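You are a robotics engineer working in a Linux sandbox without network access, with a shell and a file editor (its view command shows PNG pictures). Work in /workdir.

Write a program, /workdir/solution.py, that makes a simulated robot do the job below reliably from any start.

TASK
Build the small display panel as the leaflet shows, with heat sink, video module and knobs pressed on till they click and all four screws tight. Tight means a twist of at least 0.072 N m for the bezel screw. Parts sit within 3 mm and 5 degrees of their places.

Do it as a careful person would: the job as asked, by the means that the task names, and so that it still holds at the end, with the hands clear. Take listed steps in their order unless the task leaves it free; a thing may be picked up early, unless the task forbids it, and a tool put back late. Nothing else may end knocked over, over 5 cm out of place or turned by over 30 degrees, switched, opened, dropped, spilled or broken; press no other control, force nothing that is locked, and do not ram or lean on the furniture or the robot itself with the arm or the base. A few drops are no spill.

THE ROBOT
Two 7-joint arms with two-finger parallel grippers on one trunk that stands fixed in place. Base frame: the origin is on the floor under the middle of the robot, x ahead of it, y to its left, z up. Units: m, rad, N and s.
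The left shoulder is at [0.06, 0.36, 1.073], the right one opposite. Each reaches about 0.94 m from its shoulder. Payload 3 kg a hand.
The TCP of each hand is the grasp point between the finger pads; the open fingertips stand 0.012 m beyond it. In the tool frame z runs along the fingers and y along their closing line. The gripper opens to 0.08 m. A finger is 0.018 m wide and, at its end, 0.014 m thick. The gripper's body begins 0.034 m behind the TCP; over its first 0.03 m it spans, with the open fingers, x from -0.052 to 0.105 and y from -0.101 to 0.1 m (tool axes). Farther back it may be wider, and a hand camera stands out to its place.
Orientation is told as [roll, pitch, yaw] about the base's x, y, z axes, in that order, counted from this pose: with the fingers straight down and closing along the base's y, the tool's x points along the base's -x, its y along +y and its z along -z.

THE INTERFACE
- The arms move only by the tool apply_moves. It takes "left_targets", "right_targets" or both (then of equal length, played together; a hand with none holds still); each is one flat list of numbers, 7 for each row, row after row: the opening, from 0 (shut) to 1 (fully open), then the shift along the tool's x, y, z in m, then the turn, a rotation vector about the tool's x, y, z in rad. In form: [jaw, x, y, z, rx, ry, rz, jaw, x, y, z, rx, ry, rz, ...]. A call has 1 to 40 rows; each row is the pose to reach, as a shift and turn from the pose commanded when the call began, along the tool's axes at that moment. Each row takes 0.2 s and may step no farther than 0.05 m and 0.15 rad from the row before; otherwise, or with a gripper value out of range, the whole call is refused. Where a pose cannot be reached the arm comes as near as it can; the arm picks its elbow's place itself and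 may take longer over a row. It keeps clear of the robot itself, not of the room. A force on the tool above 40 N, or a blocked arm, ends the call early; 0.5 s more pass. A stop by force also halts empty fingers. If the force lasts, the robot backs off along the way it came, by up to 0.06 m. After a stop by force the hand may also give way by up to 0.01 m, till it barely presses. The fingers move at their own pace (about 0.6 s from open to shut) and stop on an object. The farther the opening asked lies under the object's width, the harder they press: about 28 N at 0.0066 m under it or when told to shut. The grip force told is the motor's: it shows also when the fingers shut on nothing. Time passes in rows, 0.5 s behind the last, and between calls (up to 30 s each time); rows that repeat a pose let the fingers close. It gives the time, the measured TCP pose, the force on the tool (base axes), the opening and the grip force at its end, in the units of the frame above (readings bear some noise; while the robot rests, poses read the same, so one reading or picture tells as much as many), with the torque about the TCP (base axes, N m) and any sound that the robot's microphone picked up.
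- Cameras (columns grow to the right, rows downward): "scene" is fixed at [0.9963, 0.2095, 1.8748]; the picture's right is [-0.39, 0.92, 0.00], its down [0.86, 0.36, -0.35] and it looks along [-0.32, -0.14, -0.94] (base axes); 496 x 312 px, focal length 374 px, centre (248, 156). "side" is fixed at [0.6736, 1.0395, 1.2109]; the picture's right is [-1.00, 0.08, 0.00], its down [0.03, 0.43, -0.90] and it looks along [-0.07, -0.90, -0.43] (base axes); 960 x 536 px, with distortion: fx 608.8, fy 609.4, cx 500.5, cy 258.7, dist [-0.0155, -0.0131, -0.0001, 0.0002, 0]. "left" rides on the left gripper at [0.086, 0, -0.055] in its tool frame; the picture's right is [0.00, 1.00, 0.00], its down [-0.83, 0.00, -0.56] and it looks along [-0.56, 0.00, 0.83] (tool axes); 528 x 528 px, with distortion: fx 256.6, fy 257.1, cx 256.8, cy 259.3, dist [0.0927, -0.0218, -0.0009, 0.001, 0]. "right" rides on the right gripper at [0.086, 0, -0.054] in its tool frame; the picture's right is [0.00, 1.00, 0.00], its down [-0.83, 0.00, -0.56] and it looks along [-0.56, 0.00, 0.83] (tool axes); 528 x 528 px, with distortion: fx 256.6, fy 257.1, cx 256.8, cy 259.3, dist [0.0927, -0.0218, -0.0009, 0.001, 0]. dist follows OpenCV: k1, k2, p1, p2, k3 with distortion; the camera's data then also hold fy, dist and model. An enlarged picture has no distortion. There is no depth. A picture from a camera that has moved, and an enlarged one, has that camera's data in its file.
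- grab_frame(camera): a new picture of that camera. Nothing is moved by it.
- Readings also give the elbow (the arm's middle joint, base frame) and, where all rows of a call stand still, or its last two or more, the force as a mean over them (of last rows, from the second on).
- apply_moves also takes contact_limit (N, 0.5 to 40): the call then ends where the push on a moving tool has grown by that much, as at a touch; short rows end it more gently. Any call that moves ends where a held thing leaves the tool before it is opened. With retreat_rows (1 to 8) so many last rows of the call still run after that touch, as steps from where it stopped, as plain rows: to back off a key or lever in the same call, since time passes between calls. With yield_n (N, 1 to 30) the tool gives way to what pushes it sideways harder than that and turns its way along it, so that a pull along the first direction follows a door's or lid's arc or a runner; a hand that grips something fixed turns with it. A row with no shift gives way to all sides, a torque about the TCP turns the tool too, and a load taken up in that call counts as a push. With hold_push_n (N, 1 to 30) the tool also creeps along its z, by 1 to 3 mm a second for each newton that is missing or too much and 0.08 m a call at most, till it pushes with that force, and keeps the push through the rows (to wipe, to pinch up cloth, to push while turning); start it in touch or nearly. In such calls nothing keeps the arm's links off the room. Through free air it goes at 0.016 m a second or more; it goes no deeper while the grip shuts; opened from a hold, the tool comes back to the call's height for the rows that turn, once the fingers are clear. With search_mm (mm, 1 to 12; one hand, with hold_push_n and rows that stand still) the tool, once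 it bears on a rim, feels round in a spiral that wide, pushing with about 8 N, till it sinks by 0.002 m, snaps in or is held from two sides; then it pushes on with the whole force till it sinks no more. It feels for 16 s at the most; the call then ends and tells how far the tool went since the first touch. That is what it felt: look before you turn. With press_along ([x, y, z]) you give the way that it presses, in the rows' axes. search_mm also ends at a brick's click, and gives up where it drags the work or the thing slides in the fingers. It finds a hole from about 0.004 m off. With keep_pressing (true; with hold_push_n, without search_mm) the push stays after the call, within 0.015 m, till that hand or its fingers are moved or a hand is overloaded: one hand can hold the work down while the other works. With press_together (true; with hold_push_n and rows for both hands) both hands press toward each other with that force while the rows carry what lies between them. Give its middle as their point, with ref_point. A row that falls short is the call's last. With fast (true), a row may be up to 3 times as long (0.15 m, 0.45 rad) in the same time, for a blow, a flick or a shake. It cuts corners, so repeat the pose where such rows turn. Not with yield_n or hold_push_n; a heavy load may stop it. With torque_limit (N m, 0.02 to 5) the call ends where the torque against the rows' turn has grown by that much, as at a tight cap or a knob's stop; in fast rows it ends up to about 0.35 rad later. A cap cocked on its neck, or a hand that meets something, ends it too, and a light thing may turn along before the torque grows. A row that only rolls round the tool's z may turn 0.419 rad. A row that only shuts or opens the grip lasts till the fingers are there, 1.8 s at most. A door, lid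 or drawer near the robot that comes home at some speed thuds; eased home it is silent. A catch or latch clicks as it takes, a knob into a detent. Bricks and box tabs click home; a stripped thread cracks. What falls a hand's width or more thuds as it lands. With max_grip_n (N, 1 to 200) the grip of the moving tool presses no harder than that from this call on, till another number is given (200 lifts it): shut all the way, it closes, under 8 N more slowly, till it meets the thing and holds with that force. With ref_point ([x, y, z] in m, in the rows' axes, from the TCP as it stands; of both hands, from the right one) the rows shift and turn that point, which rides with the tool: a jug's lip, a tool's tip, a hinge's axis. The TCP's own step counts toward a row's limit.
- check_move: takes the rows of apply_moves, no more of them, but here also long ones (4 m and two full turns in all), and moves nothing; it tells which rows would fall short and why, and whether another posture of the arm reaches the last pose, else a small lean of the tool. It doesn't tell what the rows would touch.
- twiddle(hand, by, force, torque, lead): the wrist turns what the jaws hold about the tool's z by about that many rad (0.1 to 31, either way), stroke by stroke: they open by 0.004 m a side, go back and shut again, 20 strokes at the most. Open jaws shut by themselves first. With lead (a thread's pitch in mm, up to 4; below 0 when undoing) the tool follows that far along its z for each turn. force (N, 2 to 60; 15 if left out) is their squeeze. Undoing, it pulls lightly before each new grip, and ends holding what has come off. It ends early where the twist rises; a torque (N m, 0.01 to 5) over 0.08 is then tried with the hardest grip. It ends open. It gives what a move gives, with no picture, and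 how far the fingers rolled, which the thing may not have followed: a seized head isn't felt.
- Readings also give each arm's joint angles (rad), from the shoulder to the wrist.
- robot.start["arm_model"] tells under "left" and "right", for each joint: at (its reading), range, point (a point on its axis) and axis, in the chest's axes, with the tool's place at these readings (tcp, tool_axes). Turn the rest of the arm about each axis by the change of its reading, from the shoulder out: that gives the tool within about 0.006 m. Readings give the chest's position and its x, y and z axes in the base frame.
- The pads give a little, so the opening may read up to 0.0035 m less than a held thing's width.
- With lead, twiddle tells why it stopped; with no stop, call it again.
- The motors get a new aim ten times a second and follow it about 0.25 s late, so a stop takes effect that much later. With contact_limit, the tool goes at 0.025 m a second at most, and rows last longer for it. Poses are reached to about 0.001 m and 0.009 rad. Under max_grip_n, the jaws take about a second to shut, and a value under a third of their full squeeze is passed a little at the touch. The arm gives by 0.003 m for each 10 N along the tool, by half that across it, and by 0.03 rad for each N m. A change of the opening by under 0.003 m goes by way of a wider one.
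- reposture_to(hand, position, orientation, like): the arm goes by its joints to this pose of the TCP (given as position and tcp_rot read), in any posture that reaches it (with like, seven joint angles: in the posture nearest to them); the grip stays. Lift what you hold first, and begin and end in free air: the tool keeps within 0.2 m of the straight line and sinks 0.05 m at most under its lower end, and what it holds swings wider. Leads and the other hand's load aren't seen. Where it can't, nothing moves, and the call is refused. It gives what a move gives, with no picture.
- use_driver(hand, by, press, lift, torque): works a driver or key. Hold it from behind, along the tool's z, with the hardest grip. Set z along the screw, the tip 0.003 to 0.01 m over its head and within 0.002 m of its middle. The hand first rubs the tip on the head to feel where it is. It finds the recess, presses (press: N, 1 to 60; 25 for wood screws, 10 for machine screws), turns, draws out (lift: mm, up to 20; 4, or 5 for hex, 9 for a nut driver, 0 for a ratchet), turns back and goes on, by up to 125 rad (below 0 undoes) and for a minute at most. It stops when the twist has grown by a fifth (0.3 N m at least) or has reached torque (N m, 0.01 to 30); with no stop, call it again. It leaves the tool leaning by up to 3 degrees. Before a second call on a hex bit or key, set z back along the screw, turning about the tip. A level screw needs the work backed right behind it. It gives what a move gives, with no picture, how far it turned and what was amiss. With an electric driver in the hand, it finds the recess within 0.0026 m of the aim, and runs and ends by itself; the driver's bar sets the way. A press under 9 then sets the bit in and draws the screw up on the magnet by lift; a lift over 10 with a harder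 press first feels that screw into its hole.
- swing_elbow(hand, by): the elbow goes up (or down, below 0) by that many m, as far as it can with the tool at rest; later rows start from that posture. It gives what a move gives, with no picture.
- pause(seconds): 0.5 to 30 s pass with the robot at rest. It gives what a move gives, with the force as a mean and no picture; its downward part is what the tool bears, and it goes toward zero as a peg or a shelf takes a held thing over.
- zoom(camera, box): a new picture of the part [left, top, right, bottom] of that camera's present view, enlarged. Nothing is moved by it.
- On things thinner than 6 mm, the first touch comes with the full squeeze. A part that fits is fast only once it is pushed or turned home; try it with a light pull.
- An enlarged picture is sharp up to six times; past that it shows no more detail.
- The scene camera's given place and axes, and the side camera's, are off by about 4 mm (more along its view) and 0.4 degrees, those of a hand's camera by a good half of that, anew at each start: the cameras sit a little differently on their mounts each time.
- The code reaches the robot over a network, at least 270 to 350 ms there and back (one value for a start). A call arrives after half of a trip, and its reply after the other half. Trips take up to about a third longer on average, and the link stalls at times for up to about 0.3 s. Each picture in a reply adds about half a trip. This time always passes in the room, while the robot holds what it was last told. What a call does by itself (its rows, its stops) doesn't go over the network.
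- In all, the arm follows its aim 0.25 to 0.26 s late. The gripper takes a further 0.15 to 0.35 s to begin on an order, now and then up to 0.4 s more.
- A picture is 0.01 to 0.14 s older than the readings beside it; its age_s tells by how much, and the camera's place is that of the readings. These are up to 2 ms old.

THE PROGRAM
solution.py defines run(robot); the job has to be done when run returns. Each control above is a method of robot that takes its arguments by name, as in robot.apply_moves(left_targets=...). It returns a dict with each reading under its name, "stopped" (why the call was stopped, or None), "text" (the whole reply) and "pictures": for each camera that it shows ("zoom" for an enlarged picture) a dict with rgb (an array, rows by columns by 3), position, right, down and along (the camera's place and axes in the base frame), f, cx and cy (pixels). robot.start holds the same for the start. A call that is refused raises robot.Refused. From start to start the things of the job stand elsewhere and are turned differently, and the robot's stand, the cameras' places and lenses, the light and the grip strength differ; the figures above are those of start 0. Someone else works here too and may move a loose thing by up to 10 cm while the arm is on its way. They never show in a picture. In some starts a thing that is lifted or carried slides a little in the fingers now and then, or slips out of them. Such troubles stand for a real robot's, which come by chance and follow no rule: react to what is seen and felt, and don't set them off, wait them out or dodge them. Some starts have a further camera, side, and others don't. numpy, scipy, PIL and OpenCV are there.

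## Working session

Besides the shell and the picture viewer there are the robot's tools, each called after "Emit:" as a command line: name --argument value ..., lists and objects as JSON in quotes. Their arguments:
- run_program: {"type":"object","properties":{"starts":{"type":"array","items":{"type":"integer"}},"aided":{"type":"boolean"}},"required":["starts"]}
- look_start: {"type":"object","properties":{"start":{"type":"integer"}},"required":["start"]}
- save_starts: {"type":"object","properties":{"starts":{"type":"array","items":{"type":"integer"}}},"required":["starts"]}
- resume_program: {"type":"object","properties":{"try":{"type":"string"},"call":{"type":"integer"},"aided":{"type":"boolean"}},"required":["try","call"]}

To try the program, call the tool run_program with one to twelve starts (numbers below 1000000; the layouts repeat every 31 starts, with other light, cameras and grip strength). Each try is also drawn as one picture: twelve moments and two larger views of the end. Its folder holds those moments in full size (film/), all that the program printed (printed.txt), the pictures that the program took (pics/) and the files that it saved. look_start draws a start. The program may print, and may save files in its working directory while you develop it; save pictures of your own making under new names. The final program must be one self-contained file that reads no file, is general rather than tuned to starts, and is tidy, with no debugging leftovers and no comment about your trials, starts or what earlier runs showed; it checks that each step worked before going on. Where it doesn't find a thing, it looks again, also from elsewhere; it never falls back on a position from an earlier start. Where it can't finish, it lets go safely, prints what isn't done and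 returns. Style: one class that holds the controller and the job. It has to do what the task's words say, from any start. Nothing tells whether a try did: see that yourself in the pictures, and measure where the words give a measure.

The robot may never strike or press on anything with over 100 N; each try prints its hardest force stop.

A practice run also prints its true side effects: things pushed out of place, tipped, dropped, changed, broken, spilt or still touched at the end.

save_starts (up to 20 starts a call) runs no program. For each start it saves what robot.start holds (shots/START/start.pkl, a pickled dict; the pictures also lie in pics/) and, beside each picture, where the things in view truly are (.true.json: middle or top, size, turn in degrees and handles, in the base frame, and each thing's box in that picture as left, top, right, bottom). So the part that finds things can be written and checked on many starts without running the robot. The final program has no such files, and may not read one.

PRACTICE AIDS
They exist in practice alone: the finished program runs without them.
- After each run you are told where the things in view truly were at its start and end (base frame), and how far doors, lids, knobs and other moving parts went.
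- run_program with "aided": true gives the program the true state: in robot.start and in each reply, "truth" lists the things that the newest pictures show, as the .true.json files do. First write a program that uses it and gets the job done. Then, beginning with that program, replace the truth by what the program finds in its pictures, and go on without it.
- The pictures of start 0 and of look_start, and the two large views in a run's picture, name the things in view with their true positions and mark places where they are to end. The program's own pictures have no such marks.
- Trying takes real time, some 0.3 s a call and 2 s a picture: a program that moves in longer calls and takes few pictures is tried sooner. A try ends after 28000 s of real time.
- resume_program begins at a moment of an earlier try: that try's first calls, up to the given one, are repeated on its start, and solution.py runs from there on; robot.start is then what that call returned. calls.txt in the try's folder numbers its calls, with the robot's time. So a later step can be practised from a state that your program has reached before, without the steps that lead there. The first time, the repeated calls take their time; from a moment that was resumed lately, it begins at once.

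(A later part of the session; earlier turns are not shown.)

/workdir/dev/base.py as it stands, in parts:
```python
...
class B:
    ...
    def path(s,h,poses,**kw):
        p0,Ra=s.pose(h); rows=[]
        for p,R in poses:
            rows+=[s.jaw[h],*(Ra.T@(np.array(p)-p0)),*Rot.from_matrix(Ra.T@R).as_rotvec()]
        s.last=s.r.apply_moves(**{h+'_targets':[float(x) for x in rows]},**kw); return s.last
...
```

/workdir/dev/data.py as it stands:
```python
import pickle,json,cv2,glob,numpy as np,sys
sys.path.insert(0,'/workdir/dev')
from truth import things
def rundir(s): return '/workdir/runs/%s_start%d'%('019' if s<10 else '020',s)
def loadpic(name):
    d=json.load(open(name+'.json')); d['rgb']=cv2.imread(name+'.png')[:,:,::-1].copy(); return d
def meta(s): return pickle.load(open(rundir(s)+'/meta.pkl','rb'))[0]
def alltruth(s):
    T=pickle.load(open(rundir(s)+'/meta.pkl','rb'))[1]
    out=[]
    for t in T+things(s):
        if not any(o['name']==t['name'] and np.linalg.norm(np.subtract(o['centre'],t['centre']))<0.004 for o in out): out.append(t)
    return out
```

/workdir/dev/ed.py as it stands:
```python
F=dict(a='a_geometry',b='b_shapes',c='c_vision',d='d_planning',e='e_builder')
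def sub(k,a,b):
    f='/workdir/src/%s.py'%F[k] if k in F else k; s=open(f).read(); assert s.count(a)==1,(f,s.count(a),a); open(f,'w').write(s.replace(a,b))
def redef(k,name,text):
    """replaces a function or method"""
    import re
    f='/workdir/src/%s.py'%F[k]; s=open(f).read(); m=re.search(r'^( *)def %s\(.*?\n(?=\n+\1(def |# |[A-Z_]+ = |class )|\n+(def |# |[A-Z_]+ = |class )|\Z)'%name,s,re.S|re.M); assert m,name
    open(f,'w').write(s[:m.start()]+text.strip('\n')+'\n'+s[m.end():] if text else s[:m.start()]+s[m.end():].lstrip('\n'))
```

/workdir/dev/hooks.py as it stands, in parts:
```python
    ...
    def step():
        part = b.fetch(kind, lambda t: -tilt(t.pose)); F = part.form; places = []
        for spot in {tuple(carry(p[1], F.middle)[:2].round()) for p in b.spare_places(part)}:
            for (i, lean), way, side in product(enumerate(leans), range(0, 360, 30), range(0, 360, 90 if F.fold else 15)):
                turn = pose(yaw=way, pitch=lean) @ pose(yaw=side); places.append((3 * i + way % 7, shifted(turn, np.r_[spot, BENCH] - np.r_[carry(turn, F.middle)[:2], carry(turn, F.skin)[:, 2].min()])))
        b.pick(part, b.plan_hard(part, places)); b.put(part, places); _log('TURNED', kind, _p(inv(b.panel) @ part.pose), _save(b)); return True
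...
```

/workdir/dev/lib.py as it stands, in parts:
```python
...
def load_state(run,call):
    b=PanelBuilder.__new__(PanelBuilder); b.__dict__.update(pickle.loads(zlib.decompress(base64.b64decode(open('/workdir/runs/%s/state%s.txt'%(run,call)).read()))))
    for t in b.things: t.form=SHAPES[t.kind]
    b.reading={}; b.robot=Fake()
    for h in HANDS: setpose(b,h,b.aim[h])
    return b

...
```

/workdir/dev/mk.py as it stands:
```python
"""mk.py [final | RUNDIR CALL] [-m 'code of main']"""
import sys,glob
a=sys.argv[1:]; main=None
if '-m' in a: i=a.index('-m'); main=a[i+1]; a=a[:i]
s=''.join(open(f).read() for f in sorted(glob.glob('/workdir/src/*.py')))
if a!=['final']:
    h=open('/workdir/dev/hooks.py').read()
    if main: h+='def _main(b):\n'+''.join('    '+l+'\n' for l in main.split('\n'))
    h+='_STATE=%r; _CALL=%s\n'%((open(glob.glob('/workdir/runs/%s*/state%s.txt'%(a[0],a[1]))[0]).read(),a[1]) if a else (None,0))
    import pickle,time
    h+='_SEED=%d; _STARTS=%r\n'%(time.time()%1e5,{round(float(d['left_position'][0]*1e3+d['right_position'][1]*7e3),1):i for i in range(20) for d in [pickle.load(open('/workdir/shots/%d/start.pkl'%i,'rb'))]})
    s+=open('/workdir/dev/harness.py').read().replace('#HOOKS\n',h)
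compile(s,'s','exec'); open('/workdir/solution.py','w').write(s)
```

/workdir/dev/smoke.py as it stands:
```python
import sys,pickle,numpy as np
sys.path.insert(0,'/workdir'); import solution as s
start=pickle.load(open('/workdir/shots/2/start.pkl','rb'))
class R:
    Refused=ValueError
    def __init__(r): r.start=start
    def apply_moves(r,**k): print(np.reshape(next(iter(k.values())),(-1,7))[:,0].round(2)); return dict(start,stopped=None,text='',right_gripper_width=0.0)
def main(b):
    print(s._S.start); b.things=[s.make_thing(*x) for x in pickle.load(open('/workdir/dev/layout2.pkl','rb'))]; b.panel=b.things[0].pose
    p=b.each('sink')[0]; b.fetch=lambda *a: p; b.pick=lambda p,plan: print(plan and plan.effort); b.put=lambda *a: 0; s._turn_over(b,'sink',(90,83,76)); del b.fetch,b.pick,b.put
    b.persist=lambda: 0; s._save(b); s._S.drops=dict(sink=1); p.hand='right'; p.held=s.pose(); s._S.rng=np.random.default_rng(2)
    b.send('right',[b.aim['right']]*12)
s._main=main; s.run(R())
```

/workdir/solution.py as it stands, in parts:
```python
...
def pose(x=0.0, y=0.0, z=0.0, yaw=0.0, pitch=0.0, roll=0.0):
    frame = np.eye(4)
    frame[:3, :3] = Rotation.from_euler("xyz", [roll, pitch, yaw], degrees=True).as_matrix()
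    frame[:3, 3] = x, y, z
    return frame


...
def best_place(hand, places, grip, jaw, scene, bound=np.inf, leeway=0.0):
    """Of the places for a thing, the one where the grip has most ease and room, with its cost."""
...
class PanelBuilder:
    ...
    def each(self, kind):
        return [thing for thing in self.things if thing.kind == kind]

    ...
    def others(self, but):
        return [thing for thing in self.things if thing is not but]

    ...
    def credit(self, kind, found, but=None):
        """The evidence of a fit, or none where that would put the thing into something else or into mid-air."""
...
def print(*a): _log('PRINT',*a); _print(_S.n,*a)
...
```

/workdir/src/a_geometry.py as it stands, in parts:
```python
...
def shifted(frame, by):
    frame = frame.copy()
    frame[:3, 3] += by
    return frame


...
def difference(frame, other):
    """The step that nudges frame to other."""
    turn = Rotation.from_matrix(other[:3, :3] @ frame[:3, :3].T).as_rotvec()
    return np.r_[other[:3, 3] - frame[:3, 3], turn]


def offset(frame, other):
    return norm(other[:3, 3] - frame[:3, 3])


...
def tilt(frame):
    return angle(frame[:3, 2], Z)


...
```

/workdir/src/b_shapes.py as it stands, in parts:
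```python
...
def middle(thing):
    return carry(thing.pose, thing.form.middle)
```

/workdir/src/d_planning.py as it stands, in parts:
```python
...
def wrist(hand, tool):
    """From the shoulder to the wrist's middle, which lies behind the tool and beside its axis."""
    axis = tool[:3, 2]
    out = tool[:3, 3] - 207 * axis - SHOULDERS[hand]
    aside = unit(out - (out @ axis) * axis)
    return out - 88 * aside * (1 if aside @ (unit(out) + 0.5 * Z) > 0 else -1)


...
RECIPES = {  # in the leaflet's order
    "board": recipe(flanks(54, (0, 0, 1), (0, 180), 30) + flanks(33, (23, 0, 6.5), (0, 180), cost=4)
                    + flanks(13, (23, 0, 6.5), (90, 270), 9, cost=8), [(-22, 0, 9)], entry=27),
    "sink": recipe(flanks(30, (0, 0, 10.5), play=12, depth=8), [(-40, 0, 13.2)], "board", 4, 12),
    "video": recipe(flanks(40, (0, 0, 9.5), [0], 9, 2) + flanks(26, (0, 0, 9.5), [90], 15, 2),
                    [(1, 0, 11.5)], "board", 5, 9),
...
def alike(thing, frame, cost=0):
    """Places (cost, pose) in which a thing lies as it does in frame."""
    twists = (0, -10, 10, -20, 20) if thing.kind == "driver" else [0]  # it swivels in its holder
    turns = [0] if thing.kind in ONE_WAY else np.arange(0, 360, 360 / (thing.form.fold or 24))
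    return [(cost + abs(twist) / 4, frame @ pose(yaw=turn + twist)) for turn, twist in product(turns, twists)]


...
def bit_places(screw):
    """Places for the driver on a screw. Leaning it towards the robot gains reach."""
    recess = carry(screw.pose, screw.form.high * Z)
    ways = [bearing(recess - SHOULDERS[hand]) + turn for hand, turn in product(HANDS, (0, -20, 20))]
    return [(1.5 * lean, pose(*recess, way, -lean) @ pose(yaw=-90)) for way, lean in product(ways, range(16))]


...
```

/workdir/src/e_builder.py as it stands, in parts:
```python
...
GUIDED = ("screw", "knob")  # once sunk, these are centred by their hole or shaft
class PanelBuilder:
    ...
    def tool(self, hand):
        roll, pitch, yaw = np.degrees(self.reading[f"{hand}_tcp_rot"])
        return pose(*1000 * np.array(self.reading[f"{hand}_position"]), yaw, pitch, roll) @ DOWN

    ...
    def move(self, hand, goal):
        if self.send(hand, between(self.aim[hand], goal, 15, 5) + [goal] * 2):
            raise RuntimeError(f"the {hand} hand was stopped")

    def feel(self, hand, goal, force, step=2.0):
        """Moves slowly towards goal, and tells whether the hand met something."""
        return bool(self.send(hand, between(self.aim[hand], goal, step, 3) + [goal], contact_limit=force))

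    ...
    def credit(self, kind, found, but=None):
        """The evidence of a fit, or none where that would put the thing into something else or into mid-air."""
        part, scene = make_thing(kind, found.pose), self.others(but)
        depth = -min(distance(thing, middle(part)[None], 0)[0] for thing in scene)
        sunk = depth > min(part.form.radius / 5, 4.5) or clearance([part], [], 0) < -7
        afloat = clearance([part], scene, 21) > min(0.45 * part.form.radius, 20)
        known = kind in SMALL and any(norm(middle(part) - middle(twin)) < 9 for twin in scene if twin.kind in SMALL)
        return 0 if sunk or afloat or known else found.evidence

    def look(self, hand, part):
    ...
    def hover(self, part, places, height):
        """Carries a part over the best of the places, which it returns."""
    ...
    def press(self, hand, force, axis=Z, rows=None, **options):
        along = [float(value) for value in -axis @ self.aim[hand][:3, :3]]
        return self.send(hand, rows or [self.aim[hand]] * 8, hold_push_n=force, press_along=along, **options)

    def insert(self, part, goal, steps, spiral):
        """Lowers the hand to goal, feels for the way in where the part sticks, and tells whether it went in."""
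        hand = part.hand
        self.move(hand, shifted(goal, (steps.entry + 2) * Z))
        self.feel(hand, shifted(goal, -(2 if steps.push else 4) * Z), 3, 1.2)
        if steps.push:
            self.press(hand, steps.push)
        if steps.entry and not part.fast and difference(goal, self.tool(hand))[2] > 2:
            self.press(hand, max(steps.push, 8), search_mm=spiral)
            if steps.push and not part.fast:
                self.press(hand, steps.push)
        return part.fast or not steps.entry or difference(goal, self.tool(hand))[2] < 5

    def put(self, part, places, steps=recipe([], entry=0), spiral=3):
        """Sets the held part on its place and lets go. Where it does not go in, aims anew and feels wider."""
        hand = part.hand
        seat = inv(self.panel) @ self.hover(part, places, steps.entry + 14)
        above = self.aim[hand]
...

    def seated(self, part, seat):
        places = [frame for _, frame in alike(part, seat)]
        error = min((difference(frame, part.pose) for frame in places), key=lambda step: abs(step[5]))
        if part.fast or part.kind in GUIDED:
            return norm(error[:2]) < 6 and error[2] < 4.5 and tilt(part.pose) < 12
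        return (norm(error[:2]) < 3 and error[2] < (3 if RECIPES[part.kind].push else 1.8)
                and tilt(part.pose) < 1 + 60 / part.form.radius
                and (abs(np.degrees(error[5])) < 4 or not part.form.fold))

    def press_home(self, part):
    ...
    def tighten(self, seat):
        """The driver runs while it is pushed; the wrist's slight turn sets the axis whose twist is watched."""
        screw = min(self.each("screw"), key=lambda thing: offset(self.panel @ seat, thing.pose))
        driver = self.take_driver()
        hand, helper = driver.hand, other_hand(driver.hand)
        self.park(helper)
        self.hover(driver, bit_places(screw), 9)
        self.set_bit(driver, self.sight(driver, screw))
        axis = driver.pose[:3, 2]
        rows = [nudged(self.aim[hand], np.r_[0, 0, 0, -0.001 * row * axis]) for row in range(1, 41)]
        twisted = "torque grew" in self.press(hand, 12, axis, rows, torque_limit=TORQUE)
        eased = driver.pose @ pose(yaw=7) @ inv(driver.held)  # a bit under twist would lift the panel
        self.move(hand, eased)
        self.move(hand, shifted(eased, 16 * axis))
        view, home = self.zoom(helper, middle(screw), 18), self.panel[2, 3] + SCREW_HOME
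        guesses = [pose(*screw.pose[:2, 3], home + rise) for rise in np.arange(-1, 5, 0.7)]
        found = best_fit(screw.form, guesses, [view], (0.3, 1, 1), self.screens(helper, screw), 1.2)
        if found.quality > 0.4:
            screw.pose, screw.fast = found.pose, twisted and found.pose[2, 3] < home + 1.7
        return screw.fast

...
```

```bash
cd /workdir/dev; cat > /tmp/e3.py <<'E'
import sys; sys.path.insert(0,'/workdir/dev')
from ed import *
redef('e','insert','''    def insert(self, part, goal, steps, spiral):
        """Lowers the hand to goal, feels for the way in where the part sticks, and tells whether it found it."""
        hand, force = part.hand, max(steps.push, 8)

        def proud():
            return 0 if part.fast or not steps.entry else difference(goal, self.tool(hand))[2]

        self.move(hand, shifted(goal, (steps.entry + 2) * Z))
        self.feel(hand, shifted(goal, -(2 if steps.push else 4) * Z), 3, 1.2)
        if steps.push:
            self.press(hand, force)
        if (stuck := proud()) > 2:
            self.press(hand, force, search_mm=spiral)
            if proud() > 2:
                self.press(hand, force if steps.push else 4)
        return proud() < max(5, stuck - 3)
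''')
redef('e','seated','''    def seated(self, part, seat):
        places = [frame for _, frame in alike(part, seat)]
        error = min((difference(frame, part.pose) for frame in places), key=lambda step: abs(step[5]))
        if part.fast or part.kind in GUIDED:
            return norm(error[:2]) < 0.6 * part.form.radius and abs(error[2]) < 4.5 and tilt(part.pose) < 12
        return (norm(error[:2]) < 3 and -3.5 < error[2] < (3 if RECIPES[part.kind].push else 1.8)
                and tilt(part.pose) < 1 + 60 / part.form.radius
                and (abs(np.degrees(error[5])) < 4 or not part.form.fold))
''')
sub('e','''        return 0 if sunk or afloat or known else found.evidence
''','''        rim = kind == "bezel" and offset(part.pose, shifted(self.panel, 27 * Z)) < 10  # the housing has its outline
        return 0 if sunk or afloat or known or rim else found.evidence
''')
sub('e','''        self.hover(driver, bit_places(screw), 9)
''','''        places = [(cost + max(norm(wrist(hand, frame @ inv(driver.held))) - 710, 0), frame)  # with reach to spare
                  for cost, frame in bit_places(screw)]
        self.hover(driver, places, 9)
''')
E
python3 /tmp/e3.py; grep -n -A2 "^def offset" ../src/*.py; python3 mk.py 044_start144 313 -m 'b.persist(b.install, "bezel", tries=3); b.persist(b.clear_hands, tries=3)'; ls ../runs/044_start144/ | grep -E 'state3[01][0-9]'; grep -h "sight" ../runs/04[0134]*/log.txt | grep -o "lean [0-9]*" | sort | uniq -c | tr '\n' ' '
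```

```text
../src/a_geometry.py:50:def offset(frame, other):
../src/a_geometry.py-51-    return norm(other[:3, 3] - frame[:3, 3])
../src/a_geometry.py-52-
state313.txt
    173 lean 0       1 lean 13       1 lean 3       1 lean 4       3 lean 5 
```

```bash
cd /workdir/dev; python3 mk.py && cd /tmp/smoke && timeout 500 python3 /workdir/dev/smoke.py 2>&1 | tail -3; cd /workdir/dev; cat > /tmp/t2.py <<'E'
import sys; sys.path.insert(0,'/workdir/dev')
from lib import *
b=load_state('044_start144',313)
for z in (32.4,33.2,36,39.1): print(z,b.credit('bezel',Record(pose=b.panel@pose(-1.2,-.6,z),evidence=5)))
b=load_state('044_start144',583); d=b.each('driver')[0]; hand=d.hand
for s in b.each('screw'):
    for extra in (0,1):
        places=[(c+extra*max(norm(wrist(hand,f@inv(d.held)))-710,0),f) for c,f in bit_places(s)]
        c,f=best_place(hand,places,inv(d.held),46,b.others(d),leeway=3); print(round(tilt(f)),round(norm(wrist(hand,f@inv(d.held)))),end=' | ')
    print()
p=b.each('sink')[0]; print(b.seated(p,b.panel@RECIPES['sink'].seats[0]))
E
python3 /tmp/t2.py; python3 mk.py final; cd ..; python3 -m pyflakes solution.py 2>&1 | head; awk 'length>120' solution.py | wc -l; wc -l solution.py; cp solution.py dev/final_A.py
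```

```text
RuntimeError: the sink slipped out of the fingers

1 END pictures 0 real 7 cpu 7
32.4 0
33.2 0
36 0
39.1 5
0 674 | 0 674 | 
0 559 | 0 559 | 
5 714 | 6 710 | 
0 634 | 0 634 | 
True
python3.13: No module named pyflakes
0
1716 solution.py
```

```bash
cd /workdir; sed -n 130,189p src/b_shapes.py; ls runs/041_start105 | grep state | tail -30 | tr '\n' ' '; cat > /tmp/t3.py <<'E'
import sys; sys.path.insert(0,'/workdir/dev')
from lib import *
b=load_state('041_start105',456)
for t in b.things: print(t.kind,t.pose[:3,3].round(1),'z',t.pose[:3,2].round(2),middle(t).round())
for t in alltruth(12):
    if 'driver' in t['name']: print(t)
E
python3 /tmp/t3.py; grep -h "find_large ('screwdriver" runs/04[0134]*/log.txt | awk '{print $5,$6,$7,$8,$9,$10,$11}' | sort | awk 'NR%4==1'
```

```text
def housing_shapes():
    walls = [block(120, 1.5, 0, 39, 0, y) for y in (-56.5, 56.5)] + [block(1.5, 53, 0, 39, x) for x in (-123.5, 123.5)]
    inside = ([block(125, 58, 0, 4, corner=12), post(20.5, 0, 9.5, 51)] + [post(7, 0, 38.1, *at) for at in HOLES]
              + [block(4.5, 31.5, 0, 35, x) for x in (-77.3, 77.3)] + [post(3, 0, 60, *at) for at in SHAFTS]
              + [block(8, 8, 0, 33, *at) for at in SHAFTS]
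              + [block(1, 3, 0, 30, *at) for at in product((-60, 60), (-52, 52))])
    inserts = [edge for at in HOLES for edge in outline(post(5.5, 38.1, 39, *at), WARM, 1.4)]
    housing = shape(walls + inside, inserts + rectangle(125, 58, 39, DARK, 10, corner=12, face=Z), 1.8, 2)
    posts = [post(10, 0, 26, *at) for at in [*product((-85, 85), (-68.5, 68.5)), (-135.5, 0), (135.5, 0)]]
    nest = shape([block(125, 87.5, -14, 0, -34), post(87.5, -14, 0, 91.5)] + posts)
    return dict(housing=housing, nest=nest)


def bench_shapes():
    tray, rest, holder = block(110, 80, 0, 11, corner=10), block(100, 80, 0, 4, corner=10), block(52, 35, 0, 70)
    plain = {kind: shape([body], outline(body, DARK, 6), 3, 2)
             for kind, body in dict(tray=tray, rest=rest, holder=holder).items()}
    steps = [block(210, 96 - 7 * i, 0, 20 * i + 20, 0, 7 * i + 1) for i in range(14)]
    leaflet = shape(steps, [edge for edge in rectangle(210, 96, 0, WARM, 5) if edge[1] < 0], 3)
    neck, handle, cap = post(13.5, 100, 122), post(17, 142, 186), post(16.8, 186, 201)
    sides = outline(post(2.9, 12, 99), WARM, 4, ()) + outline(handle, DARK, 4, ())
    screwdriver = shape([post(2.9, -4, 99), neck, post(15, 122, 142), handle, cap],
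                        sides + outline(neck, WARM, 4) + outline(cap, WARM, 4), 3, 0)
    unknown = shape([block(700, 400, -14, 90), block(700, 200, -14, 255, 0, 280)])  # room for what is not yet seen
    stand = shape([block(100, 55, -19, -4)])
    return dict(plain, leaflet=leaflet, screwdriver=screwdriver, unknown=unknown, stand=stand)


def driver_shapes():
    bars = rectangle(5, 1.1, 220, LIGHT, 1.4) + rectangle(1.1, 5, 220, LIGHT, 1.4)
    cross = [edge for edge in bars if norm(edge[:2]) > 2.2]
    solids = [block(21, 21, 118, 214, corner=7), block(18.5, 18.5, 114.5, 217.5, corner=7), post(14, 86, 219.8),
              post(34, 98, 106), post(2.9, 0, 86)]
    driver = shape(solids, rounded_outline(block(21.05, 21.05, 112, 220, corner=6.73), BLUE, 4) + cross, 1.5, 4)
    shaft = [post(2.9, 7.5, 19), post(3.3, 21, 32)]
    sides = [edge for part in shaft for edge in outline(part, ANY, 0.8, ends=())]
    return dict(driver=driver, bit=shape(shaft, sides + cone(0.9, 2.8, 0.5, 6, 0.5), 0.5, 0))


def robot_shapes():
    finger = shape([block(9, 7, -5, 12.3, 0, 7), block(9.5, 10, -14, -5, 0, 10), block(10.5, 12.8, -33, -14, 0, 12.8)])
    body = [block(13.5, 101, -38, -33.5), block(18.5, 101.5, -48, -37), block(23, 102, -62, -48),
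            block(32, 103, -105, -62), block(12.5, 17, -85, -44.5, -40), post(50, -270, -105)]
    camera = [block(8, 15, -62, -48.5, 96), block(18, 15, -85, -56, 91), block(27, 15, -100, -68, 52)]
    palm = shape(body + camera)
    return dict(finger=finger, palm=palm, forearm=shape([post(62, -55, 250)]))


SHAPES = {**round_shapes(), **module_shapes(), **large_shapes(), **housing_shapes(), **bench_shapes(),
          **driver_shapes(), **robot_shapes()}


def make_thing(kind, frame):
    """hand and held: who holds it, and its pose in that tool's frame; trail: where it was carried;
    fitted: found in its seat; fast: clicked in or tightened."""
    return Record(kind=kind, form=SHAPES[kind], pose=frame, hand=None, held=None, trail=[], fitted=False, fast=False)


def middle(thing):
    return carry(thing.pose, thing.form.middle)
state396.txt state420.txt state449.txt state456.txt state465.txt state469.txt state473.txt state477.txt state481.txt state485.txt state489.txt state493.txt state497.txt state501.txt state505.txt state509.txt state513.txt state517.txt state521.txt state525.txt state529.txt state533.txt state537.txt state541.txt state545.txt state549.txt state553.txt state557.txt state76.txt state98.txt housing [794.6  39.7 754. ] z [0. 0. 1.] [795.  40. 784.]
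nest [794.5  40.5 754. ] z [ 0. -0.  1.] [795.  30. 760.]
leaflet [1117.4  141.3  740. ] z [0. 0. 1.] [1118.  141.  880.]
holder [1021.4 -243.5  740. ] z [-0. -0.  1.] [1021. -244.  775.]
driver [1021.4 -243.5  746. ] z [-0. -0.  1.] [1021. -244.  856.]
tray [ 704.9 -288.8  739.9] z [ 0. -0.  1.] [ 705. -289.  745.]
screwdriver [ 854.4 -383.3  747.7] z [0.42 0.9  0.05] [ 896. -294.  753.]
rest [689.3 324.1 739.9] z [ 0. -0.  1.] [689. 324. 742.]
board [794.6  61.9 762.5] z [0.01 0.   1.  ] [795.  62. 768.]
display [794.3  39.5 782.8] z [0. 0. 1.] [794.  39. 787.]
bezel [794.3  39.4 793.8] z [ 0. -0.  1.] [794.  39. 797.]
stand [858.9 350.  759. ] z [0. 0. 1.] [859. 350. 747.]
knob [ 666.6 -494.1  740. ] z [ 0.03 -0.1   0.99] [ 667. -495.  749.]
screw [753.1 -68.7 790.6] z [-0.03 -0.02  1.  ] [753. -69. 798.]
screw [753.2 149.8 791.7] z [-0.01 -0.01  1.  ] [753. 150. 800.]
screw [837.1 -68.9 790.5] z [-0.02 -0.01  1.  ] [837. -69. 798.]
video [795.2  38.3 764.4] z [-0.01  0.01  1.  ] [795.  38. 771.]
screw [838.  149.6 792.3] z [0.01 0.   1.  ] [838. 150. 800.]
knob [ 875.2 -158.2  738.9] z [-0. -0.  1.] [ 875. -158.  748.]
speaker [794.7 -11.3 756.8] z [-0.  0.  1.] [795. -11. 764.]
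sink [795.4  79.4 766.3] z [-0.  0.  1.] [795.  79. 773.]
{'name': 'cross screwdriver', 'centre': [0.897, -0.296, 0.755], 'size': [0.204, 0.034, 0.031], 'yaw': -115.0, 'tilt': 0, 'foot_top_z': [0.74, 0.771], 'handles': [[0.92, -0.245, 0.755]], 'station': 4}
{'name': 'electric cross screwdriver', 'centre': [1.021, -0.244, 0.899], 'size': [0.042, 0.042, 0.134], 'yaw': -101.0, 'tilt': 0, 'foot_top_z': [0.832, 0.966], 'station': 4}
{'name': 'electric cross screwdriver shaft', 'centre': [1.021, -0.244, 0.795], 'moves': 'turns', 'axis': [-0.01, 0.0, 1.0], 'pivot': [1.022, -0.244, 0.746], 'now': 0.0, 'shut_open': [0.0, 360.0], 'station': 5}
'q0.60 e2.5', '(688.9 -303.7 747.8 y87.4 t87.0)')
'q0.64 e3.2', '(714.0 -327.5 747.9 y97.0 t87.0)')
'q0.65 e3.6', '(854.4 -383.3 747.7 y65.0 t87.0)')
'q0.67 e3.7', '(729.2 -436.2 747.8 y96.6 t87.0)')
'q0.68 e3.9', '(802.2 -316.1 747.8 y103.9 t87.0)')
'q0.68 e4.2', '(794.5 -517.2 747.8 y104.6 t87.0)')
'q0.69 e4.4', '(730.0 -366.4 747.8 y77.7 t87.0)')
'q0.70 e4.4', '(761.8 -351.8 747.8 y98.2 t87.0)')
'q0.71 e4.6', '(687.8 -437.8 747.8 y89.3 t87.0)')
'q0.72 e4.5', '(737.1 -437.1 747.7 y91.1 t87.0)')
'q0.72 e4.8', '(833.8 -258.7 747.8 y93.1 t87.0)')
'q0.75 e5.3', '(840.9 -302.5 747.9 y94.9 t87.0)')
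```

```bash
cd /workdir; ls runs/041_start105/film; sed -n 1,135p src/a_geometry.py | grep -v '^$' | sed -n 12,110p
```

```text
00_0s.png
01_40s.png
02_64s.png
03_109s.png
04_158s.png
05_247s.png
06_315s.png
07_436s.png
08_631s.png
09_825s.png
10_915s.png
11_1051s.png
from scipy.optimize import differential_evolution, least_squares
from scipy.spatial.transform import Rotation
# ---------------------------------------------------------------- geometry
X, Y, Z = np.eye(3)
DOWN = np.diag([-1.0, 1, -1, 1])
HANDS = ("left", "right")
def pose(x=0.0, y=0.0, z=0.0, yaw=0.0, pitch=0.0, roll=0.0):
    frame = np.eye(4)
    frame[:3, :3] = Rotation.from_euler("xyz", [roll, pitch, yaw], degrees=True).as_matrix()
    frame[:3, 3] = x, y, z
    return frame
def shifted(frame, by):
    frame = frame.copy()
    frame[:3, 3] += by
    return frame
def nudged(frame, step):
    """The frame shifted by step[:3] and turned about its origin by the vector step[3:] (rad)."""
    frame = shifted(frame, step[:3])
    frame[:3, :3] = Rotation.from_rotvec(step[3:]).as_matrix() @ frame[:3, :3]
    return frame
def difference(frame, other):
    """The step that nudges frame to other."""
    turn = Rotation.from_matrix(other[:3, :3] @ frame[:3, :3].T).as_rotvec()
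    return np.r_[other[:3, 3] - frame[:3, 3], turn]
def offset(frame, other):
    return norm(other[:3, 3] - frame[:3, 3])
def between(frame, other, shift, turn):
    """Poses from frame (left out) to other, at most shift mm and turn degrees apart."""
    step = difference(frame, other)
    count = int(np.ceil(max(norm(step[:3]) / shift, np.degrees(norm(step[3:])) / turn, 1)))
    return [nudged(frame, step * (i + 1) / count) for i in range(count)]
def carry(frame, points):
    return np.asarray(points, float) @ frame[:3, :3].T + frame[:3, 3]
def unit(vector):
    return vector / (norm(vector, axis=-1, keepdims=True) + 1e-12)
def heading(degrees):
    return X * np.cos(np.radians(degrees)) + Y * np.sin(np.radians(degrees))
def bearing(vector):
    return np.degrees(np.arctan2(vector[1], vector[0]))
def angle(one, other):
    return np.degrees(np.arccos(np.clip(unit(one) @ unit(other), -1, 1)))
def tilt(frame):
    return angle(frame[:3, 2], Z)
def block(half_x, half_y, foot, top, x=0.0, y=0.0, corner=0.0):
    """A solid: an upright box with rounded corners."""
    return [x, y, (foot + top) / 2, half_x, half_y, (top - foot) / 2, corner]
def post(radius, foot, top, x=0.0, y=0.0):
    return block(radius, radius, foot, top, x, y, radius)
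def gap(points, solids):
    """Signed distance of each point from the nearest solid."""
    over = np.abs(points[..., None, :] - solids[:, :3]) - solids[:, 3:6]
    a, b, up = over[..., 0] + solids[:, 6], over[..., 1] + solids[:, 6], over[..., 2]
    side = np.hypot(a.clip(0), b.clip(0)) + np.maximum(a, b).clip(None, 0) - solids[:, 6]
    return (np.hypot(side.clip(0), up.clip(0)) + np.maximum(side, up).clip(None, 0)).min(-1)
def distance(thing, points, limit):
    """Signed distance of each point from a thing, or limit where that is less."""
    form, local = thing.form, carry(inv(thing.pose), points)
    near = ((local > form.low - limit) & (local < form.high + limit)).all(-1)
    distances = np.full(near.shape, float(limit))
    if near.any():
        distances[near] = gap(local[near], form.solids).clip(None, limit)
    return distances
def hidden(thing, points, eye, graze=0.2):
    """Which of the points a thing hides from the eye. A line of sight may cut graze mm into it."""
    solids, back = thing.form.solids, inv(thing.pose)
    points, eye = carry(back, points), carry(back, eye)
    sight = unit(eye - points) + 1e-9
    middles, halves = (solids[:, :3] - points[:, None]) / sight[:, None], solids[:, 3:6] / np.abs(sight[:, None])
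    enter = (middles - halves).max(2).clip(1)
    leave = np.minimum((middles + halves).min(2), norm(eye - points, axis=1)[:, None])
    rays, met = np.nonzero(enter < leave)
    chords = points[rays] + sight[rays] * np.linspace(enter[rays, met], leave[rays, met], 5)[..., None]
    return np.bincount(rays[gap(chords, solids).min(0) < -graze], minlength=len(points)) > 0
def skin(solid):
    """Points spread along the edges of a solid."""
    half, corner = solid[3:6], solid[6]
    spacing = np.clip(half.max() / 4, 3, 12)
    lines = [np.linspace(-h, h, int(np.ceil(2 * h / spacing)) + 1) for h in half]
    grid = np.stack(np.meshgrid(*lines), -1).reshape(-1, 3)
    grid = grid[(np.abs(grid) > half - 1e-6).sum(1) > 1]
    core = grid[:, :2].clip(corner - half[:2], half[:2] - corner)
    out = grid[:, :2] - core
    grid[:, :2] = core + unit(out) * norm(out, axis=1, keepdims=True).clip(0, corner)
    return grid + solid[:3]
```

```bash
cd /workdir/dev; python3 mk.py; df -h /workdir | tail -1
```

```text
/dev/vda        252G   11G   71G  14% /
```

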